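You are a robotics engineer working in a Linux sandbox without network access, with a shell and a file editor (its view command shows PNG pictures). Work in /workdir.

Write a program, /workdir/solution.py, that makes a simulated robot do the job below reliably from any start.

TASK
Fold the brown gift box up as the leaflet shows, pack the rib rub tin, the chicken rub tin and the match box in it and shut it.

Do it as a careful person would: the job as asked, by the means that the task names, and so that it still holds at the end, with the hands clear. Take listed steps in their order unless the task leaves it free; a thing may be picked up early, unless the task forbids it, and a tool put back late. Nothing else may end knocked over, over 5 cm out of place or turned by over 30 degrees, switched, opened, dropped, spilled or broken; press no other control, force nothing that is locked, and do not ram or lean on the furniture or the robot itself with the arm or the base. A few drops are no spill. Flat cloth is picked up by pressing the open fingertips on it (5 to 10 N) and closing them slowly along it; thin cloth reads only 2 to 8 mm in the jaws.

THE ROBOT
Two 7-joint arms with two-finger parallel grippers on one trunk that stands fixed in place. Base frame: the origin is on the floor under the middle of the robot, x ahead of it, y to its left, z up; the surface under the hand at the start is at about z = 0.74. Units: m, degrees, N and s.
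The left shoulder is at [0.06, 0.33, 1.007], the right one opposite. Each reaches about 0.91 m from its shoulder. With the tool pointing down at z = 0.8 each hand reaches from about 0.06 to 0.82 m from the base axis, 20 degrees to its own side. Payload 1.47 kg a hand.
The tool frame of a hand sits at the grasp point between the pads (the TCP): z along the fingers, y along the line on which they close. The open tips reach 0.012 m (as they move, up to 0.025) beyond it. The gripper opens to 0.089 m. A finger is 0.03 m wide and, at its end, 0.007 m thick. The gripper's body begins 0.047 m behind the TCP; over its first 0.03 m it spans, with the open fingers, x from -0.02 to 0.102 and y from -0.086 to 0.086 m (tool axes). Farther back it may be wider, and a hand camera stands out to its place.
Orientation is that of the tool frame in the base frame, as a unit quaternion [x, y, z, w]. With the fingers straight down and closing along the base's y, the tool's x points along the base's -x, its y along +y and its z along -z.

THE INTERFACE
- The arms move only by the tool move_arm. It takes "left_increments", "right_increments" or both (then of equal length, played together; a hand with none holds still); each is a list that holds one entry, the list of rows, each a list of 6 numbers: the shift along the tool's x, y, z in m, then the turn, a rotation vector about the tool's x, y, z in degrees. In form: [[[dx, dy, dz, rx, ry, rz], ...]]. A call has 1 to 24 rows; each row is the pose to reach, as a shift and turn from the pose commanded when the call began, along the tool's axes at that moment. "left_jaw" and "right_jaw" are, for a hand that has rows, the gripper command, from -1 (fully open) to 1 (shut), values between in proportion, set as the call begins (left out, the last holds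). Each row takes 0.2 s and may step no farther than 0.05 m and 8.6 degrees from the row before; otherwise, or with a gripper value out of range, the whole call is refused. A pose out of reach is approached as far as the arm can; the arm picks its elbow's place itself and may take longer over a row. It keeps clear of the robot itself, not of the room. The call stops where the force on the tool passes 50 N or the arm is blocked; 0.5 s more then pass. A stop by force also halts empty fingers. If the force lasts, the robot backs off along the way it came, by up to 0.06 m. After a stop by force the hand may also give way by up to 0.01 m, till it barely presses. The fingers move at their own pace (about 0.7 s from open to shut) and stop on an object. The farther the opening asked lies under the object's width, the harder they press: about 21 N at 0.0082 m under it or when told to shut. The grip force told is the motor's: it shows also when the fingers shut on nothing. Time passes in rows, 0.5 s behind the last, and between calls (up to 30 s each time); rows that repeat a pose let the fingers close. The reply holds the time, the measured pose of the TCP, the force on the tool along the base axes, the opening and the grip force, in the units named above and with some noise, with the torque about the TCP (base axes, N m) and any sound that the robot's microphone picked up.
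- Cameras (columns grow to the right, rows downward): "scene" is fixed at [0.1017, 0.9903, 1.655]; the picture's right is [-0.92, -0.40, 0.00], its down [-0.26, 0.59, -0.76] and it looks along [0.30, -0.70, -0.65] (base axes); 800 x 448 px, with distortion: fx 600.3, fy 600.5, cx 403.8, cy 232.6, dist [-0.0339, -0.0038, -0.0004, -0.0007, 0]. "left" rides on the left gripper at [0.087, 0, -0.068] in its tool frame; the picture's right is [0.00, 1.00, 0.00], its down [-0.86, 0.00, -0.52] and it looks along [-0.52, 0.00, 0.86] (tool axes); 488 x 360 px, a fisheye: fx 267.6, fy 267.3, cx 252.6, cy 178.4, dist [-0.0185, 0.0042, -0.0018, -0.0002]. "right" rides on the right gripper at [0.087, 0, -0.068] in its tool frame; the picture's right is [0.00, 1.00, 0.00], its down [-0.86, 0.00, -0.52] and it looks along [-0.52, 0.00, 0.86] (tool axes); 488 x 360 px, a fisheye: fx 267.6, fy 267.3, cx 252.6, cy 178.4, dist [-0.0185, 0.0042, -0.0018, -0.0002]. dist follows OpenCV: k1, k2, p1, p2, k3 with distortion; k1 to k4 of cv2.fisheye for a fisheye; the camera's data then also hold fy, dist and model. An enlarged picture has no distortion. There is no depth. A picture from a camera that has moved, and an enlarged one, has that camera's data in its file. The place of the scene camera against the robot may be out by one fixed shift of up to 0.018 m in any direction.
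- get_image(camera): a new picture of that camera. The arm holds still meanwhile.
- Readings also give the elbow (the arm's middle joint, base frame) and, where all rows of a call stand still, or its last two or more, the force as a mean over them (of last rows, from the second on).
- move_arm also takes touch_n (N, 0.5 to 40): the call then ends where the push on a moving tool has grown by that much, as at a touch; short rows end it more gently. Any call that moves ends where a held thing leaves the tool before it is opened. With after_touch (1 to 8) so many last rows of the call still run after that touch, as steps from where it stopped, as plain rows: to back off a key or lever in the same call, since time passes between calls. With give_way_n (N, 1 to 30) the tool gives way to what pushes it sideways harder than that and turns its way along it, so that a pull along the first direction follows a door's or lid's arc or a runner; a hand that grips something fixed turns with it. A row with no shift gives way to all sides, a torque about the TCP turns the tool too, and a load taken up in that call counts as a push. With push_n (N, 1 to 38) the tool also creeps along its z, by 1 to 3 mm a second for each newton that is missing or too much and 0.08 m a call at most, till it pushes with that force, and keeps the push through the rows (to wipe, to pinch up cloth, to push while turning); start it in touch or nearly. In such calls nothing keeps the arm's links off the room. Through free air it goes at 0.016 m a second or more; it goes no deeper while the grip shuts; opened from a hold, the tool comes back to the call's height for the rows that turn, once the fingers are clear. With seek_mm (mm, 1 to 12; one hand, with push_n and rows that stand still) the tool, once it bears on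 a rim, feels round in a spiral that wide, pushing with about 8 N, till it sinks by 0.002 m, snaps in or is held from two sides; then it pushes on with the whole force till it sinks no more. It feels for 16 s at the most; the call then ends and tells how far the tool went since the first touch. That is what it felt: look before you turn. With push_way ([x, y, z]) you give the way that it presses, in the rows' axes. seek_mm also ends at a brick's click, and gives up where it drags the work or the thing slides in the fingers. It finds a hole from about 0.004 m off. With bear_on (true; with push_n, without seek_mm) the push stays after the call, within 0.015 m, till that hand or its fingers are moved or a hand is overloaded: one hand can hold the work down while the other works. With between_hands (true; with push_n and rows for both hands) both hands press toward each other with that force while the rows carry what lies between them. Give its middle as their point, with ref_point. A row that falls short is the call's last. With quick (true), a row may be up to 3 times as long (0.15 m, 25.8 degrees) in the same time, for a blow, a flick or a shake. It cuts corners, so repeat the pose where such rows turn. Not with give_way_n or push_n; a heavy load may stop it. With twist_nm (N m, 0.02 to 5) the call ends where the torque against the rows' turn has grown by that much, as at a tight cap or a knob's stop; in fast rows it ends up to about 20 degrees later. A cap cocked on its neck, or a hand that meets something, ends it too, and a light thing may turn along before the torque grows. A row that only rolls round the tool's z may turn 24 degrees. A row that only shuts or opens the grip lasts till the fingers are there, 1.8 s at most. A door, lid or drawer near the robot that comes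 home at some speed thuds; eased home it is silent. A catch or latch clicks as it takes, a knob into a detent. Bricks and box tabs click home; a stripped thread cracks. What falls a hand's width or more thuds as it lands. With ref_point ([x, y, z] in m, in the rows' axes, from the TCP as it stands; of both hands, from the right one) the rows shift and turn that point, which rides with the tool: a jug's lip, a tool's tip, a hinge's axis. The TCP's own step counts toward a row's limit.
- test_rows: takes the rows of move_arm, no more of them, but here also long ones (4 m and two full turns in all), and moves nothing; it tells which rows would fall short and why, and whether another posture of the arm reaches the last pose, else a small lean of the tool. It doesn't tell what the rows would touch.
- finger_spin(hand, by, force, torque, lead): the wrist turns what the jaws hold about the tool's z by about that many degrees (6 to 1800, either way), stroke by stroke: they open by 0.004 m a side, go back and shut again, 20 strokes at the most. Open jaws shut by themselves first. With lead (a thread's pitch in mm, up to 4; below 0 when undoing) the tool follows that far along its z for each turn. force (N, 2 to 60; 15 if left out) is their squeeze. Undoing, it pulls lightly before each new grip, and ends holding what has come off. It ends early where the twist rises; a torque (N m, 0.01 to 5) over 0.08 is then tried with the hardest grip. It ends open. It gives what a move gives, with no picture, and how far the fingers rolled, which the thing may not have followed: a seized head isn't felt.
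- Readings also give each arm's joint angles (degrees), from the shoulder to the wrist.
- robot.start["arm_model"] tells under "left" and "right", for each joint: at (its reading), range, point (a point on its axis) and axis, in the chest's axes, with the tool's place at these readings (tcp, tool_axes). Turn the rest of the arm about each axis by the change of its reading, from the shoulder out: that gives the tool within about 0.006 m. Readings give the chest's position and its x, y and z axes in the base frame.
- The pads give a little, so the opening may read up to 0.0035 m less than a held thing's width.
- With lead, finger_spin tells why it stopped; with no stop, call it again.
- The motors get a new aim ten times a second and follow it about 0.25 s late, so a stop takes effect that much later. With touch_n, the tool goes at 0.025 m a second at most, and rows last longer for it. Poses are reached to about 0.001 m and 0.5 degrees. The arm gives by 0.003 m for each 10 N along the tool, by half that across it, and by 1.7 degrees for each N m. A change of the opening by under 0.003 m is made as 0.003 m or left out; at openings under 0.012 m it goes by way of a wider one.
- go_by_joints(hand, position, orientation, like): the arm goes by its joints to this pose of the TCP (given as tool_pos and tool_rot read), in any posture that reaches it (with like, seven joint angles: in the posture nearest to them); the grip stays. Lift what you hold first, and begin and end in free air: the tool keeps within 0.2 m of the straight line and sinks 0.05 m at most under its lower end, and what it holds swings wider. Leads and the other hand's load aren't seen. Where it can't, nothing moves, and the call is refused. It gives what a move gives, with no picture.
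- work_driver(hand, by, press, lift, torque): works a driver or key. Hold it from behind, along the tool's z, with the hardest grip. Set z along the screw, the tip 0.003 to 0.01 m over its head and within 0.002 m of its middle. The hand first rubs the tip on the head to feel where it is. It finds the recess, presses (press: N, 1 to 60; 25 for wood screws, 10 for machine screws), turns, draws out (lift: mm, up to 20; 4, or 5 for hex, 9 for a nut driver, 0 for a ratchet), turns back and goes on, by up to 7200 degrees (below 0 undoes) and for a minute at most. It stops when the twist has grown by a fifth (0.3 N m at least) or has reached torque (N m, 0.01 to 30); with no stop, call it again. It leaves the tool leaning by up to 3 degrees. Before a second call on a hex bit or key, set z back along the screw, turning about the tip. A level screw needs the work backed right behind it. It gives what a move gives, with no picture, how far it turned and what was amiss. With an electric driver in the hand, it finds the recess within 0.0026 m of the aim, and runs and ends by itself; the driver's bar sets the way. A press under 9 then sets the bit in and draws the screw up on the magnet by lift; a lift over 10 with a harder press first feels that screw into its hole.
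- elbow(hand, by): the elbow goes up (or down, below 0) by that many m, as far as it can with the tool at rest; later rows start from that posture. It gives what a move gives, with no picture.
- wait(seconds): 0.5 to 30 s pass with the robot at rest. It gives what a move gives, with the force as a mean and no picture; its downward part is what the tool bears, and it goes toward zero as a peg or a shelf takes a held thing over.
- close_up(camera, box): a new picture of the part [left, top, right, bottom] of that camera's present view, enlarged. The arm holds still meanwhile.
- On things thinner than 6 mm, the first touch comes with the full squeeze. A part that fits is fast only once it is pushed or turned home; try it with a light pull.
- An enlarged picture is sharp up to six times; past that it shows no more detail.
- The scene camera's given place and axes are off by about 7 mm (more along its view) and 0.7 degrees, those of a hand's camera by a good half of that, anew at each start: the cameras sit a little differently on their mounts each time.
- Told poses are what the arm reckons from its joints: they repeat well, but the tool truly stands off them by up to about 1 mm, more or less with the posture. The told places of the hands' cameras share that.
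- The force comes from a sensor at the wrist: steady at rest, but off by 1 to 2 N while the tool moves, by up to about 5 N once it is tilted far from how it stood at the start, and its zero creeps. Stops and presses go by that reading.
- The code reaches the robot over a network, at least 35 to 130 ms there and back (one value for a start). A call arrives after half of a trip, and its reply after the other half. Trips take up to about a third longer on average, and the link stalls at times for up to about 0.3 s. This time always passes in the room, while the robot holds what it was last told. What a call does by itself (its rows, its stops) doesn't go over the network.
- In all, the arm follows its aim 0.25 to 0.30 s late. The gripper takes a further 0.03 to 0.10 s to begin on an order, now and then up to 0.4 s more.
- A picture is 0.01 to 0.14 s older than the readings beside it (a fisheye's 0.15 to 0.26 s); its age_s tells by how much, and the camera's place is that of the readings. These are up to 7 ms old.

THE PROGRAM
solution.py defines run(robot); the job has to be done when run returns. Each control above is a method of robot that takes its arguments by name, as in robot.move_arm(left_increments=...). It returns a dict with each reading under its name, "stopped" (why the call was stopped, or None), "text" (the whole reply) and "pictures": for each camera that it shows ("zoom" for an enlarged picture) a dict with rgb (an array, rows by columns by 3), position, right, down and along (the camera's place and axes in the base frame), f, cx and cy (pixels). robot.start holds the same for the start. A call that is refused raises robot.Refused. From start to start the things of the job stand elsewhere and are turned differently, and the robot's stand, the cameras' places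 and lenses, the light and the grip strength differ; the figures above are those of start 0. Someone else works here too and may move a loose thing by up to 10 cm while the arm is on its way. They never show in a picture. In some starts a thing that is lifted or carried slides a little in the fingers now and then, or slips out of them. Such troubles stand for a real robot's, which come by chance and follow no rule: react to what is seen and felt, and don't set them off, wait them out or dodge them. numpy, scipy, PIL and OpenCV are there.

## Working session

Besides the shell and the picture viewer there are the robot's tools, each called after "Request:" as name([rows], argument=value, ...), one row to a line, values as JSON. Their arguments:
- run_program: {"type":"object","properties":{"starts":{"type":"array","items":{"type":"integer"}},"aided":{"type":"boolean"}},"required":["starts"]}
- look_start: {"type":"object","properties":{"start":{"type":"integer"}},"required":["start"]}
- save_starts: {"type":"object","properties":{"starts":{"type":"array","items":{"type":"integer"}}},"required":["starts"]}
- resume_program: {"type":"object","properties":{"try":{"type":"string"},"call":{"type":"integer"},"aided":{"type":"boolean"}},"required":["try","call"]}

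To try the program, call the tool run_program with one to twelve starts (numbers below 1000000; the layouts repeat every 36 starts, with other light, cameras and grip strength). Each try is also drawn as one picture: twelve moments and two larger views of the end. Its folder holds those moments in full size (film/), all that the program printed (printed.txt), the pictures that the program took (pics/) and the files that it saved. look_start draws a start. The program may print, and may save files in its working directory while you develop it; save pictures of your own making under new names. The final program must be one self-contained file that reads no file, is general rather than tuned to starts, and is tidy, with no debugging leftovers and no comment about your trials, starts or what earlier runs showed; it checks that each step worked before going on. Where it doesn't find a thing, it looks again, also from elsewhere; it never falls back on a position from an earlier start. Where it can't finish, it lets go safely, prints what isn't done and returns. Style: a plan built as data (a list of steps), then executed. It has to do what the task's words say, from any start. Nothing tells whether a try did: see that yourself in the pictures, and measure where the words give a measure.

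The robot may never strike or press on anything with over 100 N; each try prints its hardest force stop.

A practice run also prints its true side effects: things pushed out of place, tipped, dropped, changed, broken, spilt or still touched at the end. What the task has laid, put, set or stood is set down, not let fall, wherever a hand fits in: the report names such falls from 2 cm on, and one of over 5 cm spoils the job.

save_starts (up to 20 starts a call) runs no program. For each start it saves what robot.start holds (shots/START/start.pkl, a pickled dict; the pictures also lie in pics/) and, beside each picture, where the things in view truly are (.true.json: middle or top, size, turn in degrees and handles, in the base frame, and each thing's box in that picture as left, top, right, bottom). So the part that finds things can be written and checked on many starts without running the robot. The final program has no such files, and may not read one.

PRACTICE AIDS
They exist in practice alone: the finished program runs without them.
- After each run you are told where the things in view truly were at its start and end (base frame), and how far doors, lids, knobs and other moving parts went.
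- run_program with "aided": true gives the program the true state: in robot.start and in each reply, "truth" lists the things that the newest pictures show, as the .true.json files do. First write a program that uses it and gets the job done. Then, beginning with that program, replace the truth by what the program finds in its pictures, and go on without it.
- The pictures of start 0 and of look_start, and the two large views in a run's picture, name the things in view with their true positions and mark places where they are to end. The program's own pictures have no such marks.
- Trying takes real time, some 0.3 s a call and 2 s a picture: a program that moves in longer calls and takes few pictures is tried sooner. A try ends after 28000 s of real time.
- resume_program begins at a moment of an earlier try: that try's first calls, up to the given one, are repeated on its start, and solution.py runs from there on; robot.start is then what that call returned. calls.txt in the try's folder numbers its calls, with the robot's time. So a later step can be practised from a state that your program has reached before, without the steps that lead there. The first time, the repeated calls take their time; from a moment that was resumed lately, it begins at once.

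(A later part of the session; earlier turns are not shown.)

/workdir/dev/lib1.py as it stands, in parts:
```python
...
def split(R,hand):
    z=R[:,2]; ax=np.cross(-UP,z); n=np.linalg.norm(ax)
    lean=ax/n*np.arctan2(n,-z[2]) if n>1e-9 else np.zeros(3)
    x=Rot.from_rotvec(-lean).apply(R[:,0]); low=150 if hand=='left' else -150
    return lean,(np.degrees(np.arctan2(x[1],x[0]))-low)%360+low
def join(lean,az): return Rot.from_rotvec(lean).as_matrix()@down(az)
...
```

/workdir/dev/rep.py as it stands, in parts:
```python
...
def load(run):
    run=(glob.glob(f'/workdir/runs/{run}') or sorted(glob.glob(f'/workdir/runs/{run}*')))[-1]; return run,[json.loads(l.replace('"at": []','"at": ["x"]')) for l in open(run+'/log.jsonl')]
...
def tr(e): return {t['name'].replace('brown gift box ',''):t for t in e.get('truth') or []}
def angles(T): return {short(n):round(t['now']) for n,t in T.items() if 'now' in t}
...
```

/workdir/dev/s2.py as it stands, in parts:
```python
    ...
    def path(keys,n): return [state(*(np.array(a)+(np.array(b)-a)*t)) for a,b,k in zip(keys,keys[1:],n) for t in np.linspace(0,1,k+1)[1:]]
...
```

```bash
cd /workdir && for n in 144 145 147 148; do python3 dev/rep.py 059_start$n 8 10 -v | grep -E "roll_side|raise_side:1163|hold_ears:95[13]" | cut -c1-170; echo; done
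```

```text
  #161 268s hold_ears:951 l e=[-1, 0, 0] 0.3 F=[1, -1, -1] o=2.9 r e=[1, 1, 3] 0.6 F=[1, 0, 4] o=2.9  | [498, 4, 742] -89.0 fw=89 bw=85
  #162 270s hold_ears:953 r e=[-1, 0, 0] 0.3 F=[0, 1, 0] o=3.1  | [496, 4, 742] -89.0 bw=88
  #172 288s raise_side:1163 l e=[0, 0, 0] 0.3 F=[0, 0, 0] o=0.0 r e=[0, 0, 0] 0.3 F=[0, -1, 0] o=3.1  | [496, 3, 743] -89.0 row=1 liw=6 lwt=6 low=86
  #173 290s roll_side:1178 l e=[0, -1, 1] 0.3 F=[0, 0, 3] o=60.7  | [495, 3, 742] -89.0 lwt=100 low=90 liw=24 lbe=90
  #174 292s roll_side:1179 l e=[0, 1, 0] 0.2 F=[1, -2, 1] o=40.1  | [495, 4, 742] -89.0 liw=57
  #175 293s roll_side:1181 l e=[0, 0, 0] 0.2 F=[1, -2, 0] o=31.2  | [495, 4, 742] -89.0 liw=62
  #176 294s roll_side:1181 l e=[0, -1, 1] 0.5 F=[2, -2, 0] o=24.7  | [495, 5, 742] -89.0 liw=80 lwt=87
  #177 296s roll_side:1182 l e=[0, 1, 1] 0.3 F=[1, 1, 3] o=9.1  | [496, 3, 742] -89.0 liw=109 lwt=71
  #178 297s roll_side:1185 l e=[0, 0, -1] 0.3 F=[1, 0, 0] o=69.6  | [495, 4, 741] -89.0 liw=100 lwt=80
  #179 299s roll_side:1188 l e=[1, -2, -5] 0.3 F=[-4, 1, 16] o=69.6  heard: click, click | [496, 3, 741] -89.0 liw=92 lwt=88
  #180 300s roll_side:1189 l e=[0, 0, -2] 0.2 F=[0, 0, 0] o=69.6  | [496, 4, 742] -89.0 
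  #191 321s raise_side:1163 l e=[0, 1, 0] 0.3 F=[0, 0, 0] o=9.6 r e=[0, 0, 0] 0.1 F=[2, 0, -3] o=0.0  | [496, 2, 743] -89.0 riw=6 rwt=6 row=85
  #192 323s roll_side:1178 r e=[1, 1, 0] 0.1 F=[0, 0, 2] o=60.0  | [495, 1, 741] -89.0 rwt=100 row=90 riw=27
  #193 325s roll_side:1179 r e=[0, 0, 0] 0.2 F=[-1, 1, 1] o=40.3  | [495, 1, 742] -89.0 riw=59
  #194 326s roll_side:1181 r e=[0, 1, 0] 0.3 F=[0, 2, 0] o=30.0  | [496, 1, 742] -89.0 riw=65
  #195 327s roll_side:1181 r e=[0, 2, 1] 0.5 F=[0, 4, 0] o=23.5  | [496, 0, 742] -89.0 riw=84 rwt=83
  #196 329s roll_side:1182 r e=[0, 0, 1] 0.1 F=[1, 1, 2] o=9.1  | [496, 1, 742] -89.0 riw=109 rwt=71
  #197 330s roll_side:1185 r e=[0, 0, 0] 0.2 F=[0, 0, 0] o=69.6  | [496, 2, 742] -89.0 riw=100 rwt=79
  #198 332s roll_side:1188 r e=[1, 1, -4] 0.4 F=[-5, -2, 15] o=69.6  heard: click, click | [496, 2, 741] -89.0 riw=93 rwt=87
  #199 333s roll_side:1189 r e=[0, 0, -1] 0.1 F=[0, 0, 0] o=69.6  | [495, 1, 742] -89.0 

  #166 276s hold_ears:951 l e=[0, -1, 0] 0.3 F=[-2, 2, 1] o=2.8 r e=[1, 0, 1] 0.8 F=[3, -1, 2] o=3.2  | [493, 1, 742] -89.0 fw=89 bw=86
  #167 277s hold_ears:953 r e=[0, 0, -1] 0.3 F=[0, -1, 0] o=3.2  | [491, 1, 743] -89.0 
  #177 297s raise_side:1163 l e=[1, 0, 1] 0.2 F=[2, 0, -1] o=0.0 r e=[0, 0, 0] 0.1 F=[0, -1, 0] o=3.2  | [491, 2, 743] -89.0 row=0 liw=6 lwt=6 low=86
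  #178 300s roll_side:1178 l e=[0, 0, 1] 0.2 F=[0, -1, 2] o=60.4  | [491, 1, 742] -89.0 lwt=99 low=90 liw=25 lbe=90
  #179 301s roll_side:1179 l e=[0, 1, 0] 0.1 F=[0, -1, 1] o=40.4  | [491, 3, 742] -89.0 liw=56
  #180 302s roll_side:1181 l e=[0, 1, 0] 0.2 F=[0, -1, 0] o=31.2  | [491, 3, 743] -89.0 liw=62
  #181 304s roll_side:1181 l e=[0, 0, 1] 0.5 F=[1, -2, 0] o=24.0  | [491, 3, 742] -89.0 liw=83 lwt=84
  #182 305s roll_side:1182 l e=[0, 1, 1] 0.1 F=[1, 1, 3] o=9.2  | [491, 1, 742] -89.0 liw=110 lwt=71
  #183 306s roll_side:1185 l e=[0, 0, 0] 0.2 F=[0, 0, 0] o=70.4  | [491, 2, 742] -89.0 liw=100 lwt=80
  #184 308s roll_side:1188 l e=[1, -2, -5] 0.3 F=[-5, 2, 15] o=70.4  heard: click, click | [492, 1, 742] -89.0 liw=92 lwt=88
  #185 309s roll_side:1189 l e=[-1, 1, -3] 0.3 F=[0, 0, 0] o=70.4  | [491, 2, 742] -89.0 
  #196 329s raise_side:1163 l e=[2, 0, 1] 0.2 F=[0, 0, 0] o=9.6 r e=[0, 0, 0] 0.1 F=[0, -1, -1] o=0.0  | [492, 0, 742] -89.0 riw=6 rwt=7 row=84
  #197 332s roll_side:1178 r e=[0, 0, 1] 0.3 F=[-1, 0, 2] o=60.0  | [492, -1, 742] -89.0 rwt=100 row=90 riw=28
  #198 334s roll_side:1179 r e=[0, 0, -1] 0.2 F=[0, 1, 0] o=40.4  | [492, 0, 742] -89.0 riw=60
  #199 335s roll_side:1181 r e=[0, 2, 0] 0.2 F=[0, 4, 0] o=30.8  | [492, -2, 742] -89.0 riw=63
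  #200 336s roll_side:1181 r e=[0, 2, 1] 0.6 F=[0, 4, 0] o=23.2  | [492, -2, 742] -89.0 riw=86 rwt=82
  #201 338s roll_side:1182 r e=[0, 1, 1] 0.2 F=[0, 3, 1] o=9.2  | [492, -1, 742] -89.0 riw=109 rwt=71
  #202 339s roll_side:1185 r e=[0, 0, 0] 0.2 F=[0, 0, 0] o=69.6  | [492, 0, 742] -89.0 riw=100 rwt=80
  #203 341s roll_side:1188 r e=[0, 2, -5] 0.5 F=[-5, -3, 16] o=69.6  heard: click, click | [492, 0, 741] -89.0 riw=92 rwt=88
  #204 342s roll_side:1189 r e=[0, 0, -2] 0.2 F=[0, 0, 0] o=69.6  | [492, 0, 742] -89.0 

  #130 230s hold_ears:951 l e=[0, 0, 0] 0.2 F=[0, 0, 1] o=2.7 r e=[2, 0, 2] 0.3 F=[1, 0, 4] o=2.7  | [494, 0, 742] -90.0 rbe=90 fw=89 bw=85
  #131 232s hold_ears:953 r e=[0, 0, 0] 0.2 F=[0, -1, 0] o=2.7  | [492, 0, 742] -90.0 bw=88
  #141 251s raise_side:1163 l e=[0, 0, 0] 0.4 F=[-1, 0, 1] o=0.0 r e=[1, -1, 0] 0.2 F=[0, -1, 0] o=2.7  | [493, -1, 742] -90.0 row=1 liw=6 lwt=6 low=86
  #142 253s roll_side:1178 l e=[0, 0, 1] 0.2 F=[-1, -1, 3] o=60.0  | [492, -1, 742] -90.0 lwt=99 low=90 liw=27 lbe=90
  #143 256s roll_side:1179 l e=[0, 1, 1] 0.2 F=[1, -1, 1] o=40.4  | [493, 0, 742] -90.0 liw=57
  #144 256s roll_side:1181 l e=[0, 1, 0] 0.3 F=[1, 0, 1] o=30.0  | [493, -1, 742] -90.0 liw=65
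  #145 257s roll_side:1181 l e=[0, 0, 1] 0.4 F=[0, -2, 2] o=24.0  | [493, 0, 742] -90.0 liw=82 lwt=85
  #146 259s roll_side:1182 l e=[-1, 1, 1] 0.2 F=[-1, 1, 4] o=9.2  | [493, -2, 742] -90.0 liw=109 lwt=71
  #147 261s roll_side:1185 l e=[0, 0, 0] 0.2 F=[0, 0, 1] o=69.6  | [493, 0, 742] -90.0 liw=101 lwt=78
  #148 263s roll_side:1188 l e=[1, -2, -5] 0.4 F=[-5, 1, 15] o=69.6  heard: click, click | [493, -1, 741] -90.0 liw=92 lwt=87
  #149 264s roll_side:1189 l e=[-1, 1, -1] 0.2 F=[0, 0, 0] o=69.6  | [493, 0, 741] -90.0 
  #160 285s raise_side:1163 l e=[0, -1, 0] 0.3 F=[0, 1, 0] o=9.6 r e=[0, -1, 0] 0.1 F=[0, -1, -1] o=0.0  | [491, -4, 743] -90.0 riw=6 rwt=6 row=86
  #161 288s roll_side:1178 r e=[0, 1, 1] 0.4 F=[0, 1, 2] o=60.0  | [492, -4, 742] -90.0 rwt=100 row=90 riw=25 rbe=90
  #162 290s roll_side:1179 r e=[0, 0, -1] 0.4 F=[0, 1, 1] o=40.4  | [492, -4, 742] -90.0 riw=58
  #163 290s roll_side:1181 r e=[0, 1, -1] 0.5 F=[0, 2, 0] o=31.6  | [491, -4, 743] -90.0 riw=62
  #164 292s roll_side:1181 r e=[0, 1, 0] 0.4 F=[0, 3, 0] o=24.4  | [491, -5, 742] -90.0 riw=83 rwt=85
  #165 293s roll_side:1182 r e=[0, 0, 0] 0.2 F=[0, 0, 3] o=9.2  | [492, -3, 742] -90.0 riw=109 rwt=71
  #166 294s roll_side:1185 r e=[0, 0, 0] 0.2 F=[0, 0, 0] o=70.4  | [491, -4, 742] -90.0 riw=100 rwt=79
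  #167 297s roll_side:1188 r e=[1, 2, -5] 0.3 F=[-4, -1, 16] o=70.4  heard: click, click | [492, -3, 742] -90.0 riw=92 rwt=88
  #168 297s roll_side:1189 r e=[-1, -1, -2] 0.3 F=[0, 0, 0] o=70.4  | [491, -4, 742] -90.0 

  #171 296s hold_ears:951 l e=[0, 0, 0] 0.2 F=[0, 1, 0] o=3.3 r e=[1, 1, 1] 0.1 F=[1, 0, 3] o=3.3  | [496, 0, 742] -90.0 fw=90 bw=86
  #172 298s hold_ears:953 r e=[0, 0, 0] 0.2 F=[0, 0, 1] o=3.3  | [494, 0, 742] -90.0 
  #182 318s raise_side:1163 l e=[0, 0, 1] 0.1 F=[1, 1, 0] o=0.0 r e=[0, 0, 0] 0.2 F=[0, 0, 0] o=3.0  | [495, -1, 742] -90.0 row=1 liw=6 lwt=6 low=85
  #183 320s roll_side:1178 l e=[0, 0, 1] 0.2 F=[2, -1, 2] o=59.9  | [495, 0, 742] -90.0 lwt=99 low=90 liw=26 lbe=90
  #184 322s roll_side:1179 l e=[0, 0, 0] 0.3 F=[1, -1, 1] o=40.3  | [495, 0, 741] -90.0 liw=57
  #185 323s roll_side:1181 l e=[0, 0, -1] 0.4 F=[1, -2, 0] o=31.1  | [495, 1, 742] -90.0 liw=62
  #186 324s roll_side:1181 l e=[0, -1, 1] 0.5 F=[2, -1, 2] o=23.7  | [495, 1, 742] -90.0 liw=84 lwt=84
  #187 325s roll_side:1182 l e=[0, 1, 1] 0.2 F=[0, 0, 4] o=9.2  | [495, 0, 742] -90.0 liw=109 lwt=71
  #188 327s roll_side:1185 l e=[0, 0, 0] 0.4 F=[1, 0, 0] o=69.6  | [495, 0, 742] -90.0 liw=100 lwt=80
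  #189 329s roll_side:1188 l e=[0, -2, -5] 0.4 F=[-5, 3, 16] o=69.6  heard: click, click | [495, -1, 741] -90.0 liw=90 lwt=89
  #190 330s roll_side:1189 l e=[0, 0, -1] 0.2 F=[0, 0, 0] o=69.6  | [495, 0, 742] -90.0 
  #201 351s raise_side:1163 l e=[0, 1, 1] 0.2 F=[0, 1, 4] o=9.6 r e=[0, 1, 0] 0.1 F=[0, -1, -1] o=0.0  | [495, -1, 742] -90.0 riw=6 rwt=6 row=85
  #202 353s roll_side:1178 r e=[0, 1, 1] 0.3 F=[0, 0, 3] o=60.3  | [495, -1, 741] -90.0 rwt=100 row=90 riw=27 rbe=90
  #203 355s roll_side:1179 r e=[0, 0, 0] 0.2 F=[0, 1, 0] o=40.3  | [495, -1, 741] -90.0 riw=58
  #204 356s roll_side:1181 r e=[0, 2, 0] 0.2 F=[0, 3, 0] o=31.1  | [495, -2, 742] -90.0 riw=62
  #205 357s roll_side:1181 r e=[0, 2, 1] 0.4 F=[0, 3, 1] o=23.3  | [495, -3, 742] -90.0 riw=85 rwt=83
  #206 358s roll_side:1182 r e=[0, 0, 1] 0.2 F=[0, 1, 2] o=9.2  | [495, -1, 742] -90.0 riw=109 rwt=71
  #207 360s roll_side:1185 r e=[0, 0, 0] 0.2 F=[0, 0, 0] o=70.3  | [495, -1, 741] -90.0 riw=100 rwt=79
  #208 362s roll_side:1188 r e=[1, 2, -4] 0.6 F=[-5, -2, 16] o=70.3  heard: click, click | [495, -1, 741] -90.0 riw=92 rwt=87
  #209 363s roll_side:1189 r e=[-1, 0, -2] 0.2 F=[0, 0, 0] o=70.3  | [495, -1, 742] -90.0 
```

```bash
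cd /workdir && python3 dev/rep.py 059_start153 2 9 -v | cut -c1-200 | head -90; cat dev/rep.py | head -60
```

```text
/workdir/runs/059_start153
## 2 raise the front wall t=119 n=79
  #79 look 433/0 at [391, 105] -94 err [2, 0] -0.4  | 
  #80 123s hook_front:1083 l e=[-1, 0, 0] 0.4 F=[0, 0, 0] o=80.4  | [389, 105, 741] -93.0 
  #81 125s hook_front:1084 l e=[0, -1, -7] 0.4 F=[-8, 2, 20] o=84.0  | [389, 105, 741] -93.0 
  #82 126s hook_front:1084 l e=[2, -2, 7] 0.7 F=[-5, 2, 21] o=84.4  | [389, 105, 741] -93.0 
  #83 130s hook_front:1086 r e=[1, 0, 0] 0.1 F=[0, 0, 0] o=0.0  | [389, 105, 741] -93.0 
  #84 131s hook_front:1087 r e=[0, 0, -1] 0.1 F=[0, 1, 0] o=58.4  | [389, 105, 741] -93.0 
  #85 134s hook_front:1088 r e=[-2, -1, -1] 0.3 F=[-6, -1, -1] o=59.6  | [393, 104, 741] -92.0 fw=40
  #86 136s hook_front:1090 r e=[-2, -1, 0] 0.5 F=[-6, -1, 0] o=46.7  | [395, 104, 741] -92.0 fw=43
  #87 136s hook_front:1090 r e=[-2, 0, 0] 0.5 F=[-5, 0, 1] o=34.8  | [395, 104, 741] -91.0 fw=48
  #88 138s hook_front:1090 r e=[-1, 0, 0] 0.3 F=[-5, 0, 0] o=22.8  | [395, 103, 741] -91.0 fw=54
  #89 138s hook_front:1090 r e=[-1, 0, 0] 0.2 F=[-5, 0, 0] o=12.4  | [395, 103, 741] -91.0 fw=58
  #90 140s hook_front:1090 r e=[2, 0, 2] 1.1 F=[2, 1, 2] o=4.4  | [395, 103, 741] -92.0 fw=64
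  #91 141s draw_back:890 l e=[-1, -95, -69] 0.4 F=[0, 0, 0] o=79.6 q=[11, 4, 14, 137, 4, 48, 19] row 2 (left hand): the held thing left the tool; the comman | [395, 102, 742] -93.0 
  #92 143s draw_back:890 l e=[-1, 0, 0] 0.2 F=[0, 0, 0] o=79.6  | [395, 102, 742] -93.0 
  #93 145s stand_by:814 l e=[0, 0, 1] 0.1 F=[0, 0, 0] o=79.6  | [395, 102, 742] -93.0 
  #94 150s raise_front:1065 r e=[1, 0, 3] 0.7 F=[0, -1, 3] o=2.7  | [393, 100, 741] -93.0 fw=70
  #95 151s raise_front:1067 r e=[2, 0, 2] 0.7 F=[0, 1, 0] o=20.0  | [393, 101, 742] -93.0 
  #98 look 330/0 at [394, 100] -94 err [1, -1] -0.2  | 
  #99 153s raise_front:1068 r e=[2, 0, 2] 0.7 F=[0, 1, 0] o=20.0  | [393, 101, 742] -93.0 
  #100 155s raise_front:1069 r e=[2, 0, 2] 0.6 F=[0, 1, 0] o=2.7  | [396, 100, 742] -93.0 
## 3 raise the back wall t=155 n=100
  #101 156s raise_back:1115 r e=[1, 1, 2] 1.1 F=[0, 1, 0] o=2.7  | [423, 102, 795] -91.0 fw=65
  #102 158s raise_back:1117 l e=[0, 1, 0] 0.3 F=[0, 0, 1] o=79.6  | [423, 103, 795] -91.0 
  #103 161s raise_back:1118 l e=[0, 0, 0] 0.2 F=[0, 1, 1] o=49.6  | [424, 100, 794] -92.0 
  #104 162s raise_back:1119 l e=[0, 0, 0] 0.2 F=[0, 0, 0] o=2.7  | [424, 98, 800] -92.0 fw=71
  #105 166s raise_back:1122 l e=[2, 3, 1] 0.9 F=[3, 4, 2] o=3.2 r e=[0, -1, 2] 0.6 F=[-4, -3, -1] o=2.7  | [493, -1, 744] -89.0 fw=74 l=7
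  #106 169s raise_back:1123 l e=[2, 3, 2] 1.4 F=[3, 3, 6] o=3.6 r e=[1, -1, 3] 1.0 F=[-3, -4, 0] o=2.7  | [495, -1, 743] -89.0 fw=57 l=-4
  #108 183s raise_back:1125 l e=[0, 1, 0] 0.3 F=[0, 2, 0] o=3.2 r e=[2, 0, 4] 0.6 F=[0, -2, 0] o=3.2  | [498, -1, 744] -90.0 fw=70 l=-1
  #109 184s draw_back:887 l e=[-1, 0, 0] 0.2 F=[0, 0, 1] o=30.8  | [497, 0, 743] -90.0 
  #110 186s draw_back:890 l e=[0, 0, -1] 0.1 F=[-1, 0, 1] o=30.8  | [497, 0, 743] -90.0 bw=76
  #111 187s stand_by:814 l e=[0, 0, 0] 0.3 F=[0, 0, 0] o=30.8  | [497, 0, 743] -90.0 
## 4 fold the left back ear in t=187 n=111
  #114 look 237/2 at [499, -2] -89 err [2, -2] 0.3  | 
  #115 191s fold_ear:1143 l e=[0, 1, 0] 0.2 F=[0, 0, 0] o=30.8  | [497, 0, 743] -90.0 
  #116 193s fold_ear:1144 l e=[0, 1, 0] 0.2 F=[0, 0, 1] o=0.0  | [497, 0, 743] -90.0 
  #117 196s fold_ear:1145 l e=[0, 0, 0] 0.2 F=[-1, 0, 1] o=0.0  | [499, 0, 743] -90.0 lbe=166 bw=63
  #118 199s fold_ear:1146 l e=[0, 0, 0] 0.2 F=[0, 0, 1] o=0.0  | [498, 0, 743] -90.0 lbe=85
  #119 201s stand_by:814 l e=[0, 0, 0] 0.2 F=[0, 0, 0] o=0.0  | [498, 0, 743] -90.0 
  #122 look 282/0 at [499, 0] -90 err [1, 0] 0.5  | 
## 5 fold the left front ear in t=202 n=122
  #123 206s fold_ear:1143 l e=[0, 0, 0] 0.1 F=[0, 0, 1] o=0.0  | [498, 0, 743] -90.0 
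  #124 208s fold_ear:1144 l e=[0, 1, 0] 0.2 F=[0, 0, 1] o=0.0  | [498, 0, 743] -90.0 
  #125 212s fold_ear:1145 l e=[0, 1, 0] 0.3 F=[1, 1, 1] o=0.0  | [497, 0, 743] -89.0 lfe=172
  #126 214s fold_ear:1146 l e=[0, 0, 0] 0.3 F=[0, 0, 1] o=0.0  | [498, 0, 743] -90.0 lfe=89
  #127 218s stand_by:814 l e=[1, 0, 0] 0.2 F=[0, 0, 0] o=0.0  | [498, 0, 743] -90.0 
  #130 look 297/0 at [499, 0] -90 err [1, 0] -0.1  | 
## 6 fold the right back ear in t=219 n=130
  #131 221s draw_back:887 r e=[2, 1, 4] 0.8 F=[0, 1, 0] o=30.8  | [498, 0, 741] -90.0 bw=66
  #132 223s draw_back:890 r e=[1, 2, 4] 0.8 F=[0, 1, 0] o=30.8  | [498, 0, 741] -90.0 
  #133 227s stand_by:814 r e=[0, 1, 0] 0.3 F=[0, 0, 0] o=30.8  | [498, 0, 741] -90.0 
  #136 look 499/0 at [498, 0] -90 err [0, 0] -0.2  | 
  #137 232s take_hold:912 l e=[0, 0, 0] 0.1 F=[0, 0, 0] o=0.0  | [498, 0, 741] -90.0 
  #138 234s take_hold:913 l e=[0, 0, 0] 0.2 F=[0, 0, 0] o=45.2  | [498, 0, 741] -90.0 
  #139 235s take_hold:914 l e=[0, 0, 0] 0.1 F=[0, 0, 0] o=2.7  | [499, 0, 742] -90.0 
  #142 look 247/0 at [499, 1] -90 err [0, 1] -0.1  | 
  #143 239s fold_ear:1143 r e=[-3, 0, -1] 0.6 F=[0, 1, 0] o=30.8 q=[20, 56, -52, 80, 88, 119, 175]  | [499, 0, 742] -90.0 
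  #144 241s fold_ear:1144 r e=[-2, 0, -1] 0.5 F=[0, 0, 0] o=0.0  | [499, 0, 742] -90.0 
  #145 244s fold_ear:1145 r e=[-2, -3, -2] 0.5 F=[0, -4, 0] o=0.0  | [501, 27, 744] -87.0 rbe=119 bw=76
  #146 247s fold_ear:1146 r e=[-3, 0, -1] 0.3 F=[0, 1, 0] o=0.0  | [497, 19, 744] -90.0 bw=72 rbe=60
  #147 250s stand_by:814 r e=[0, 0, 0] 0.3 F=[0, 0, 0] o=0.0  | [497, 19, 744] -90.0 
  #150 look 280/0 at [499, 21] -90 err [2, 2] -2.8  | 
## 7 fold the right front ear in t=250 n=150
  #151 254s fold_ear:1143 r e=[0, 0, 0] 0.3 F=[0, 1, 0] o=0.0  | [497, 19, 744] -90.0 
  #152 256s fold_ear:1144 r e=[0, 0, 0] 0.3 F=[0, 1, 0] o=0.0  | [497, 19, 744] -90.0 
  #153 260s fold_ear:1145 r e=[0, 0, 0] 0.4 F=[3, -1, 1] o=0.0  | [495, 19, 743] -91.0 rfe=172
  #154 263s fold_ear:1146 r e=[0, 0, 0] 0.2 F=[1, 1, 0] o=0.0  | [497, 19, 744] -90.0 rfe=90
  #155 266s stand_by:814 r e=[0, 0, 0] 0.4 F=[0, 0, 0] o=0.0  | [497, 19, 744] -90.0 
  #158 look 284/0 at [498, 21] -90 err [1, 2] -0.1  | 
## 8 roll the left side wall in t=267 n=158
  #159 273s hold_ears:943 r e=[0, 0, 0] 0.3 F=[0, 1, 0] o=0.0  | [497, 19, 744] -90.0 
  #160 275s hold_ears:944 r e=[-1, 0, 0] 0.2 F=[0, 0, 0] o=55.2  | [497, 20, 743] -90.0 rbe=47 bw=77
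  #161 276s hold_ears:945 r e=[-1, 0, 0] 0.2 F=[0, 0, 0] o=0.0  | [497, 20, 743] -90.0 
  #162 277s draw_back:887 l e=[0, 0, 0] 0.2 F=[-1, 0, 0] o=30.8  | [497, 20, 741] -90.0 
  #163 279s draw_back:890 l e=[0, 0, 0] 0.2 F=[0, 1, 0] o=30.8 r e=[0, 0, 0] 0.1 F=[0, 0, 0] o=0.0  | [497, 20, 741] -90.0 
  #164 283s stand_by:814 l e=[0, 0, 0] 0.3 F=[-1, 0, 0] o=30.8  | [497, 20, 741] -90.0 
  #165 289s stand_by:814 r e=[0, 0, 0] 0.2 F=[0, 0, 0] o=0.0  | [497, 20, 741] -90.0 
  #168 look 491/1 x8 at [498, 19] -90 err [1, -1] -0.1  | 
  #169 294s take_hold:912 l e=[0, 0, 1] 0.2 F=[-1, 0, 0] o=30.8  | [497, 20, 741] -90.0 
  #170 296s take_hold:913 l e=[0, 0, 0] 0.2 F=[-1, 0, 0] o=44.8  | [497, 20, 741] -90.0 
  #171 297s take_hold:914 l e=[0, 0, 0] 0.2 F=[-1, 0, 0] o=2.7  | [498, 20, 742] -90.0 
  #174 look 255/1 at [499, 21] -90 err [1, 1] 0.2  | 
  #175 300s slide_home:906 l e=[0, 0, 0] 0.3 F=[-1, 1, 0] o=2.7  | [494, 0, 742] -90.0 
  #176 301s draw_back:887 l e=[0, 0, 0] 0.3 F=[-1, 0, 0] o=30.8  | [494, 0, 741] -90.0 bw=74
  #177 302s draw_back:890 l e=[-1, 0, 0] 0.2 F=[-1, 0, 0] o=30.8  | [494, 0, 741] -90.0 
  #178 306s stand_by:814 l e=[0, 0, 0] 0.2 F=[-1, 0, 0] o=30.8  | [494, 0, 741] -90.0 
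  #181 look 489/1 at [495, -2] -90 err [1, -2] -0.3  | 
  #182 311s take_hold:912 l e=[0, 0, 0] 0.1 F=[0, 0, 0] o=30.8  | [494, 0, 741] -90.0 
  #183 313s take_hold:913 l e=[0, 0, 1] 0.1 F=[0, 0, 0] o=44.8  | [494, 0, 741] -90.0 
"""rep.py RUN [first last] [-v]: a try's log in short."""
import sys,json,glob,numpy as np
from scipy.spatial.transform import Rotation as Rot
def load(run):
    run=(glob.glob(f'/workdir/runs/{run}') or sorted(glob.glob(f'/workdir/runs/{run}*')))[-1]; return run,[json.loads(l.replace('"at": []','"at": ["x"]')) for l in open(run+'/log.jsonl')]
short=lambda n:''.join(w[0] for w in n.split())
def tr(e): return {t['name'].replace('brown gift box ',''):t for t in e.get('truth') or []}
def angles(T): return {short(n):round(t['now']) for n,t in T.items() if 'now' in t}
def tyaw(T):
    for a,c in (('left outer wall','right outer wall'),):
        if a in T and c in T: d=np.array(T[c]['pivot'])-T[a]['pivot']; return np.degrees(np.arctan2(d[1],d[0]))
    return T['brown gift box']['yaw']
yaw=lambda b:np.degrees(np.arctan2(b['R'][1][0],b['R'][0][0])); wrap=lambda a,p=360:(a+p/2)%p-p/2
I=lambda v:np.round(v).astype(int).tolist()
if __name__=='__main__':
    run,L=load(sys.argv[1]); nums=[int(a) for a in sys.argv[2:] if a.isdigit()]; a,b=(nums+[0,99][len(nums):]); v='-v' in sys.argv
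    lastn=-1; T={}; step=0; shown={}; print(run)
    for e in L:
        if e['kind']=='step':
            step=e['step']
            if a<=step<=b: print(f"## {step} {e['what']} t={e['t']:.0f} n={e['n']}")
        if e['kind']=='call': now=tr(e); T.update(now)
        if not a<=step<b: continue
        if e['kind']=='refused': print('  REFUSED',e['at'],e['why'][:150])
        if e['kind']=='look' and (e['n']!=lastn or e['fits']>1):
            lastn=e['n']
            t=T.get('brown gift box'); B=e['box']; A=angles(T); ch={k:x for k,x in A.items() if abs(x-shown.get(k,0))>2}; shown.update(ch)
            print(f"  #{e['n']} look {e['found']}/{e['wrong']}"+(f" x{e['fits']}" if e['fits']>1 else ''),*(['at',I(np.array(B['c'][:2])*1000),round(yaw(B))] if B else ['NONE']),*(['err',I((np.array(B['c'][:2])-t['centre'][:2])*1000),f"{wrap(yaw(B)-tyaw(T)):.1f}",
                  ' '.join(f"{k[:2]}{B['a'][k]-T[n]['now']:+.0f}" for k,n in (('front','front wall'),('back','back wall'),('lid','lid'),('flap','tuck flap')) if k in B['a'] and n in T and abs(B['a'][k]-T[n]['now'])>2.5)] if B and t else []),'|',' '.join(f'{k}={x}' for k,x in ch.items()))
        if e['kind']=='packed' and e['at'] is not None:
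            t,bb=T[e['name']],T['brown gift box']; y=np.radians(tyaw(T)); d=(np.array(t['centre'])-bb['centre'])*1000
            print(f"  #{e['n']} {short(e['name'])} packed",I(e['at']),'true',I([np.cos(y)*d[0]+np.sin(y)*d[1],-np.sin(y)*d[0]+np.cos(y)*d[1],d[2],wrap(t['yaw']-tyaw(T)-90,180)]))
        if e['kind']=='inhand':
            c=np.array(e['item']['c']); t=min([T[n] for n in ('match box','rib rub tin','chicken rub tin') if n in T],key=lambda t:np.linalg.norm(t['centre']-c))
            print(f"  #{e['n']} in hand {e['found']}/{e['wrong']} moved",I((c-e['guess']['c'])*1000),'err',I((c+[0,0,0.008]-t['centre'])*1000),'tilt',t['tilt'])
        if e['kind']=='item':
            t=T.get(e['name']); B=e['item']; print(f"  #{e['n']} {short(e['name'])}",max(e['fits'],default=None),*(['at',I(np.array(B['c'][:2])*1000)] if B else ['NONE']),*(['err',I((np.array(B['c'][:2])-t['centre'][:2])*1000),f"{wrap(yaw(B)-t['yaw'],180):.0f}"] if B and t else []))
        if e['kind']=='call' and e['call'] in('move_arm','go_by_joints'):
            r=e['r']; out=[]; odd=r['stopped'] and not e['at'][0].startswith('set_down') or e['heard'] and 'heard' in e['heard'][-1]
            for h in ('left','right'):
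                p=np.array(e['aim'][h][:3]); R=Rot.from_quat(e['aim'][h][3:]); k=e['args']
                if h+'_increments' in k: row=np.array(k[h+'_increments']); p,R=p+R.apply(row[:3]),R*Rot.from_rotvec(row[3:],degrees=True)
                elif k.get('hand')==h: p,R=np.array(k['position']),Rot.from_quat(k['orientation'])
                else: continue
                err=(np.array(r[h+'_tool_pos'])-p)*1000; ang=np.degrees((R.inv()*Rot.from_quat(r[h+'_tool_rot'])).magnitude()); F=np.array(r[h+'_contact_force']); q=np.array(r[h+'_joint angles'])
                bad=('push_n' not in k and (np.linalg.norm(err)>(9 if 'touch_n' in k else 6) or np.linalg.norm(F)>12)) or ang>2.5 or np.abs(q[[0,2,4,6]]).max()>172
                odd=odd or bad; out.append(f"{h[0]} e={I(err)} {ang:.1f} F={I(F)} o={r[h+'_opening']*1000:.1f}"+(f' q={I(q)}' if bad else ''))
            if v or odd:
                A=angles(now); ch={k:x for k,x in A.items() if abs(x-shown.get(k,0))>2}; shown.update(ch); t=now.get('brown gift box')
                print(f"  #{e['n']} {r['time']:.0f}s {e['at'][0]}",' '.join(out),(r['stopped'] or '')[11:70],*[h for h in e['heard'] if 'heard' in h],'|',*([I(np.array(t['centre'])*1000),t['yaw']] if t and v else []),' '.join(f'{k}={x}' for k,x in ch.items()))
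```

```bash
cd /workdir && cat > /tmp/rs.py <<'E'
import sys,glob
sys.path.insert(0,'/workdir/dev')
from rep import *
for run in sorted(glob.glob('/workdir/runs/0[45]*_start*')):
    try: _,L=load(run.split('/')[-1])
    except Exception as ex: continue
    out=[];T={};step=0;seen=set()
    prev=''
    for e in L:
        if e['kind']=='step': step=e['step']
        if e['kind']=='call':
            T.update(tr(e))
            at=e['at'][0].split(':')[0]
            if e['call']=='move_arm':
                if at=='roll_side' and prev=='raise_side':
                    A=angles(T); s='l' if 'left_increments' in e['args'] else 'r'
                    out.append(f"{s}:{A.get(s+'ow')}/{A.get(s+'wt')}/{A.get(s+'iw')} fw{A.get('fw')} bw{A.get('bw')}")
                prev=at
    if out: print(run.split('/')[-1],' | '.join(out))
E
python3 /tmp/rs.py | cut -c1-150 | awk '{print}' | tail -75; ls runs/059_start146 runs/059_start146/film | head -40
```

```text
050_start59 l:90/99/27 fw90 bw87 | r:90/100/24 fw90 bw88
051_start108 l:90/100/25 fw91 bw88 | r:90/100/24 fw90 bw88
051_start109 l:90/99/24 fw90 bw88 | r:90/100/25 fw90 bw88
051_start110 l:90/99/27 fw91 bw87 | r:90/100/27 fw90 bw88
051_start111 l:90/99/28 fw91 bw87 | r:90/100/25 fw91 bw88
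051_start112 l:90/99/27 fw91 bw88 | r:90/100/27 fw90 bw88
051_start113 l:90/99/26 fw91 bw88 | r:90/99/27 fw91 bw88
051_start114 l:90/99/27 fw91 bw87 | r:90/100/26 fw91 bw88
051_start115 l:90/100/26 fw90 bw88 | r:90/100/26 fw90 bw88
051_start116 l:90/99/26 fw91 bw88 | r:90/99/28 fw90 bw88
051_start117 l:90/99/27 fw91 bw88 | r:90/99/27 fw91 bw88
051_start119 l:90/99/26 fw91 bw88 | r:90/100/27 fw90 bw88
051_start131 l:90/100/25 fw91 bw88 | r:89/98/28 fw90 bw88
053_start120 l:90/99/26 fw91 bw87 | r:90/99/25 fw90 bw88
053_start121 l:90/100/26 fw91 bw88 | r:90/100/26 fw90 bw88
053_start122 l:89/74/58 fw91 bw89 | r:90/100/24 fw91 bw89
053_start124 l:89/98/27 fw91 bw87 | r:90/99/27 fw91 bw88
053_start125 l:90/99/27 fw91 bw86 | r:90/99/26 fw90 bw88
053_start127 l:90/99/27 fw91 bw87 | r:90/99/26 fw91 bw88
053_start128 l:90/100/27 fw91 bw88 | r:90/99/28 fw90 bw88
053_start129 l:90/99/27 fw91 bw88 | r:90/99/26 fw90 bw88
053_start130 l:90/99/26 fw91 bw87 | r:90/100/26 fw90 bw88
053_start133 l:90/99/26 fw91 bw88 | r:90/100/25 fw91 bw88
053_start134 l:90/99/26 fw91 bw88 | r:90/99/26 fw90 bw88
053_start135 l:90/99/25 fw91 bw87 | r:90/99/27 fw91 bw87
054_start121 l:90/100/26 fw90 bw88 | r:90/99/27 fw90 bw88
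054_start125 l:90/99/27 fw91 bw88 | r:90/100/27 fw90 bw88
054_start127 l:90/99/28 fw90 bw87 | r:90/100/25 fw90 bw88
054_start128 l:90/100/26 fw91 bw88 | r:90/99/27 fw90 bw88
054_start134 l:90/99/27 fw91 bw87 | r:90/99/26 fw90 bw88
054_start136 l:90/99/28 fw91 bw87 | r:90/100/26 fw90 bw88
054_start137 l:90/99/26 fw91 bw88 | r:90/100/26 fw91 bw88
054_start138 l:90/98/26 fw90 bw86 | r:90/100/27 fw90 bw88
054_start139 l:90/99/28 fw91 bw87 | r:90/100/27 fw91 bw88
054_start143 l:90/99/26 fw91 bw88 | r:90/99/27 fw91 bw88
059_start144 l:90/100/24 fw91 bw88 | r:90/100/27 fw91 bw88
059_start145 l:90/99/25 fw90 bw88 | r:90/100/28 fw90 bw88
059_start146 l:90/67/62 fw91 bw87 | l:65/26/90 fw91 bw87 | l:62/29/88 fw91 bw87 | l:63/28/88 fw91 bw86 | l:60/31/86 fw91 bw87 | l:52/57/60 fw91 bw87
059_start147 l:90/99/27 fw91 bw87 | r:90/100/25 fw91 bw88
059_start148 l:90/99/26 fw91 bw88 | r:90/100/27 fw91 bw88
059_start149 l:90/100/25 fw91 bw88 | r:90/100/26 fw90 bw88
059_start150 l:90/99/25 fw91 bw88 | r:90/100/25 fw90 bw88
059_start151 l:90/99/26 fw91 bw87 | r:90/100/27 fw90 bw88
059_start152 l:90/99/26 fw91 bw88 | r:90/100/24 fw90 bw88
059_start154 l:90/100/25 fw90 bw88 | r:90/100/26 fw90 bw88
059_start155 l:90/99/26 fw91 bw88 | r:90/99/27 fw91 bw88
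runs/059_start146:
calls.txt
film
film.png
log.jsonl
pics
printed.txt
solution.py

runs/059_start146/film:
00_0s.png
01_27s.png
02_63s.png
03_87s.png
04_115s.png
05_172s.png
06_216s.png
07_306s.png
08_385s.png
09_474s.png
10_657s.png
11_705s.png
```

```bash
cd /workdir && sed -n 1,281p src/p3_see.py
```

```text
# ---------------------------------------------------------------- seeing

# Colours as logarithms of red and of blue over green, counted from the table's colour.
TONES = {'table': (0, 0), 'card': (0.53, -0.25), 'red': (1.0, -0.05), 'yellow': (0.5, -0.68),
         'blue': (0.02, 0.41), 'grey': (0.38, -0.03), 'green': (0.15, -0.6)}
CELL = 0.004
GRID = np.stack(np.meshgrid(np.arange(0, 1.2, CELL), np.arange(-0.8, 0.8, CELL), [TABLE], indexing='ij'), -1)[:, :, 0]


class Fit(namedtuple('Fit', 'thing found wrong')):
    """A thing fitted to pictures: how many points of its outline were found, how many lie on bare table."""

    @property
    def score(self):
        return self.found - 3 * self.wrong

    def sound(self, least):
        return self.found >= least and self.wrong < 0.2 * self.found


def sample(image, pixels, how=cv2.INTER_LINEAR):
    return cv2.remap(image, pixels.astype(np.float32), None, how)


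def cell_of(points):
    """Points of the room as (column, row) of the table map."""
    return np.round((points - GRID[0, 0])[..., 1::-1] / CELL).astype(np.int32)


def footprint(thing, margin=0.0):
    """The cells of the table map that a thing covers, grown by a margin."""
    cells = np.zeros(GRID.shape[:2], np.uint8)
    for ring in thing.rings(cell_of(thing.rim()[0])):
        cv2.fillPoly(cells, [ring], 1)
    return clearance(cells) <= margin


def clearance(cells):
    """For each cell of the table map, how far the nearest of the given cells is."""
    return cv2.distanceTransform((cells == 0).astype(np.uint8), cv2.DIST_L2, 5) * CELL


class View:
    """A picture from a hand's fisheye camera."""

    def __init__(self, hand, picture, mount):
        self.hand, self.picture, self.mount = hand, picture, mount
        self.rgb = cv2.GaussianBlur(picture['rgb'].astype(np.float32), (0, 0), 0.6)
        logs = np.log(self.rgb + 4)
        tone = logs[..., ::2] - logs[..., 1:2]
        teal = (np.abs(tone - (-0.38, 0.03)) < 0.18).all(-1) & (self.rgb[..., 1] > 50)
        tone -= np.median(tone[teal], axis=0) if teal.sum() > 2000 else (-0.38, 0.03)
        offs = {name: np.linalg.norm(tone - centre, axis=-1) for name, centre in TONES.items()}
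        nearest = np.minimum.reduce(list(offs.values()))
        lit = self.rgb.max(-1) > 30
        self.masks = {name: ((off == nearest) & (off < 0.3) & lit).astype(np.uint8) for name, off in offs.items()}
        self.masks['other'] = 1 - self.masks['table']

    def camera(self):
        """The camera's place and axes, corrected for how it sits on its mount."""
        axes = np.column_stack([self.picture[axis] for axis in ('right', 'down', 'along')])
        return self.picture['position'] + axes @ self.mount[:3], axes @ cv2.Rodrigues(self.mount[3:])[0]

    def project(self, points):
        eye, axes = self.camera()
        ray = (points - eye) @ axes
        radius = np.hypot(ray[..., 0], ray[..., 1]) + 1e-12
        angle = np.minimum(np.arctan2(radius, ray[..., 2]), 1.6)
        angle = angle * np.polyval([*self.picture['dist'][::-1], 1], angle ** 2)
        focus = np.array([self.picture['f'], self.picture['fy']])
        return ray[..., :2] * (angle / radius)[..., None] * focus + (self.picture['cx'], self.picture['cy'])

    def shows(self, pixels):
        return ((pixels > 4) & (pixels < np.array(self.rgb.shape[1::-1]) - 5)).all(-1)

    def cover(self, thing):
        """The pixels that a thing would cover."""
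        cover = np.zeros(self.rgb.shape[:2], np.uint8)
        for face in self.project(thing.rim()[:2]):
            for ring in thing.rings(np.round(face * 16).astype(np.int32)):
                cv2.fillPoly(cover, [ring], 1, shift=4)
        return cover

    def outline(self, thing):
        """Where a thing's outline would lie: which points of its rim, on which face, facing which way."""
        lower, upper, tangents = thing.rim()
        faces, cover = np.array([self.project(lower), self.project(upper)]), self.cover(thing)
        along = self.project(lower + tangents * 1e-3) - faces[0]
        normals = along[:, ::-1] * (1, -1) / (np.linalg.norm(along, axis=1, keepdims=True) + 1e-9)
        index, normals = np.tile(np.arange(len(lower)), 2), np.vstack([normals, -normals])
        face = (((faces[1] - faces[0])[index] * normals).sum(1) > 0).astype(int)
        pixels = faces[face, index]
        probes = pixels[:, None] + normals[:, None] * np.array([-3, 2.5, 4])[:, None]
        keep = (sample(cover, probes, cv2.INTER_NEAREST) == (1, 0, 0)).all(1) & self.shows(pixels)
        return face[keep], index[keep], pixels[keep], normals[keep]

    def bare(self, thing):
        """For the points of a thing's outline, whether the table shows inside."""
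        _, _, pixels, normals = self.outline(thing)
        column, row = np.round(pixels - 3 * normals).astype(int).T
        return self.masks['table'][row, column] > 0

    def borders(self, pixels, normals, reach, inner):
        """How far along each normal the nearest change from `inner` to table lies (nan for none)."""
        if not len(pixels):
            return np.zeros(0)
        run = np.arange(-reach - 3, reach + 3.1, 0.5)
        line = pixels[:, None] + normals[:, None] * run[:, None]
        rgb = sample(self.rgb, line)
        inside, middle, outside = rgb[:, :-12], rgb[:, 6:-6], rgb[:, 12:]
        level = ((middle - (inside + outside) / 2) * (inside - outside)).sum(-1)
        fits = (sample(self.masks[inner], line[:, :-12], cv2.INTER_NEAREST)
                & sample(self.masks['table'], line[:, 12:], cv2.INTER_NEAREST)
                & self.shows(line[:, 6:-6]) & (np.linalg.norm(inside - outside, axis=-1) > 20))
        crossing = (fits[:, :-1] & fits[:, 1:]).astype(bool) & (level[:, :-1] >= 0) & (level[:, 1:] < 0)
        at = run[6:-7] + 0.5 * level[:, :-1] / np.maximum(level[:, :-1] - level[:, 1:], 1e-6)
        at = np.where(crossing, at, np.inf)
        nearest = at[np.arange(len(at)), np.abs(at).argmin(1)]
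        return np.where(np.isfinite(nearest), nearest, np.nan)


def fit(views, guess, inner, bends=(), slack=(0.02, 10), reaches=(24, 16, 10, 6, 4, 3, 3), calibrate=False):
    """Moves and bends a thing until its outline lies on the borders with the table in the views.

    `slack` says how far it may have shifted and turned, `bends` how far each crease may be off.
    With `calibrate` the cameras' places on their mounts are adjusted too.
    """
    bends = dict(bends)
    mounts = list({view.hand: view.mount for view in views}.values()) if calibrate else []
    spread = np.array([slack[0], slack[0], slack[1], 0.5, *bends.values(), *([0.004] * 3 + [0.008] * 3) * len(mounts)])

    def state(x):
        x = x * spread
        for mount, values in zip(mounts, x[4 + len(bends):].reshape(-1, 6)):
            mount[:] = values
        angles = {name: guess.angle(name) + by for name, by in zip(bends, x[4:])}
        return Thing(guess.plates, guess.c + [x[0], x[1], 0], rot(UP, x[2]) @ guess.R, {**guess.angles, **angles})

    def across(x, outlines):
        rim = state(x).rim()
        return np.concatenate([(view.project(rim[face, index]) * normals).sum(1) + x[3] * spread[3]
                               for view, (face, index, _, normals) in zip(views, outlines)])

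    x = np.zeros(len(spread))
    for reach in reaches:
        thing = state(x)
        outlines = [view.outline(thing) for view in views]
        errors = np.concatenate([view.borders(*outline[2:], reach, inner) for view, outline in zip(views, outlines)])
        seen = np.isfinite(errors)
        errors, now = errors[seen] - x[3] * spread[3], across(x, outlines)
        slopes = np.column_stack([(across(x + step, outlines) - now)[seen] for step in np.eye(len(x)) * 0.01]) / 0.01
        change = np.zeros(len(x))
        for _ in range(4):
            weights = (1 + ((errors - slopes @ change) / (reach / 3)) ** 2) ** -2 / max(1, reach / 4) ** 2
            normal = slopes.T @ (slopes * weights[:, None]) + np.eye(len(x))
            change = np.linalg.solve(normal, slopes.T @ (errors * weights) - x)
        x = x + change
    thing = state(x)
    found = int((np.abs(errors - slopes @ change) < 1.5).sum())
    wrong = sum(view.bare(thing).sum() for view in views)
    return Fit(thing, found, int(wrong))


def table_map(views, colour, height=0.0):
    """For each cell of the table, in what share of the views that see it plainly it has this colour."""
    votes, voters = np.zeros(GRID.shape[:2]), np.zeros(GRID.shape[:2])
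    for view in views:
        pixels = view.project(GRID + UP * height)
        plain = sum(mask for name, mask in view.masks.items() if name not in ('grey', 'other'))
        nearness = np.linalg.norm(GRID - view.camera()[0], axis=-1) ** -3
        votes += sample(view.masks[colour], pixels, cv2.INTER_NEAREST) * nearness
        voters += sample(plain, pixels, cv2.INTER_NEAREST) * nearness
    return votes / np.maximum(voters, 1e-6)


def find_edge(views):
    """The x of the table's near edge."""
    table = cv2.medianBlur((table_map(views, 'table') > 0.5).astype(np.uint8), 5)[:, np.abs(GRID[0, :, 1]) < 0.55]
    require(table.any(0).mean() > 0.3, 'the table is not in view')
    edge = np.percentile(table.argmax(0)[table.any(0)], 30) * CELL
    found = []
    for view in views:
        if view.camera()[0][0] > edge + 0.05:
            line = np.array([(edge, y, TABLE) for y in np.arange(-0.4, 0.4, 0.005)])
            pixels = view.project(line)
            inward = (view.project(line + (0.001, 0, 0)) - pixels) / 0.001
            scale = np.linalg.norm(inward, axis=1)
            found += list(edge + view.borders(pixels, inward / scale[:, None], 8, 'other') / scale)
    require(np.isfinite(found).sum() > 20, "the table's edge is not in view")
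    return float(np.nanmedian(found))


def find_blank(views, edge):
    """Searches the whole table for the flat blank."""
    score = (table_map(views, 'card') - table_map(views, 'table')) * (GRID[..., 0] > edge)
    score = cv2.resize(score.astype(np.float32), None, fx=0.5, fy=0.5, interpolation=cv2.INTER_AREA)
    middle = GRID[GRID.shape[0] // 2, GRID.shape[1] // 2]
    best = []
    for yaw in range(0, 360, 5):
        flat = BLANK.laid(middle, yaw)
        pattern = (2.0 * footprint(flat) - footprint(flat, 0.03))[::2, ::2]
        match = cv2.filter2D(score, -1, pattern.astype(np.float32), borderType=cv2.BORDER_CONSTANT)
        row, column = np.unravel_index(match.argmax(), match.shape)
        best.append((match.max(), yaw, GRID[2 * row, 2 * column]))
    _, yaw, place = max(best, key=lambda entry: entry[0])
    return BLANK.laid(place, yaw)


def best_of(fits):
    return max(fits, key=lambda result: result.score, default=None)


def find_box(views, guess, ways, edge):
    """Finds the box near where it is thought to be, or else farther off; gives None if it is not in view.

    `ways` are other ways in which it may be folded.
    """
    def settle(start):
        bends = [name for name in ('front', 'back', 'lid', 'flap') if start.angle(name if name == 'front' else 'back')]
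        return fit(views, start, 'card', dict.fromkeys(bends, 4))

    def settle_any(start):
        expected, *others = (settle(start.bent(way)) for way in ({}, *ways))
        return best_of([expected] + [other for other in others if other.score > expected.score + 6])

    best = settle_any(guess)
    if not best.sound(60):
        if guess.angle('back'):
            starts = [guess.moved((x, y, 0)) for x, y in product(np.arange(-0.1, 0.11, 0.05), repeat=2)]
        else:
            starts = [find_blank(views, edge).bent(guess.angles)]
        rough = best_of(fit(views, start, 'card', slack=(0.03, 15), reaches=(24, 20, 12, 8, 4)) for start in starts)
        best = settle_any(rough.thing)
    return best.thing if best.sound(60) else None


def left_behind(views, before, after, edge):
    """Whether card rather than table shows where the box was before a fold and is not after it."""
    table = block(470, 1100, 1).laid((edge + 0.245, 0), 0)
    card = bare = 0
    for view in views:
        freed = view.cover(before) & view.cover(table) & ~cv2.dilate(view.cover(after), np.ones((3, 3)))
        card, bare = card + (view.masks['card'] & freed).sum(), bare + (view.masks['table'] & freed).sum()
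    return card > bare + 10


def patches(cells):
    """The rectangles round the patches of a map: middle as (row, column), area, and turn of the long side."""
    cells = cv2.morphologyEx(cells.astype(np.uint8), cv2.MORPH_CLOSE, np.ones((5, 5)))
    for contour in cv2.findContours(cells, cv2.RETR_EXTERNAL, cv2.CHAIN_APPROX_NONE)[0]:
        (column, row), (across, along), angle = cv2.minAreaRect(contour)
        yield np.array([row, column]), cv2.contourArea(cv2.convexHull(contour)), 90 * (across > along) - angle


def fit_item(views, guess):
    return fit(views, guess, 'other', slack=(0.01, 10), reaches=(12, 8, 5, 3, 3))


def find_item(views, name, region):
    """Looks for an item within a region of the table map; gives None if it is not there."""
    item = ITEMS[name]
    size = item.length * item.width * 1e-6 / CELL ** 2
    cells = (table_map(views, item.colour, item.height / 1000) > 0.4) & region
    best = best_of(fit_item(views, block(*item[1:]).laid(GRID[0, 0, :2] + middle * CELL, yaw + turn))
                   for middle, area, yaw in patches(cells) if 0.3 < area / size < 2 for turn in (0, 90))
    return best.thing if best and best.sound(15) else None


def find_packed(views, name, box):
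    """The place on the box's floor where an item's colour shows; None if it is not in the box."""
    item = ITEMS[name]
    floor = np.stack(np.meshgrid(np.arange(-104, 105, 2), np.arange(-66, 67, 2), [CARD + item.height],
                                 indexing='ij'), -1)[:, :, 0]
    seen = []
    for view in views:
        cells = sample(view.masks[item.colour], view.project(box.c + floor @ box.R.T / 1000), cv2.INTER_NEAREST)
        seen += patches(cv2.morphologyEx(cells, cv2.MORPH_OPEN, np.ones((3, 3))))
    middle, area, _ = max(seen, key=lambda patch: patch[1], default=(None, 0, None))
    return floor[0, 0, :2] + 2 * middle if 4 * area > 0.4 * item.length * item.width else None
```

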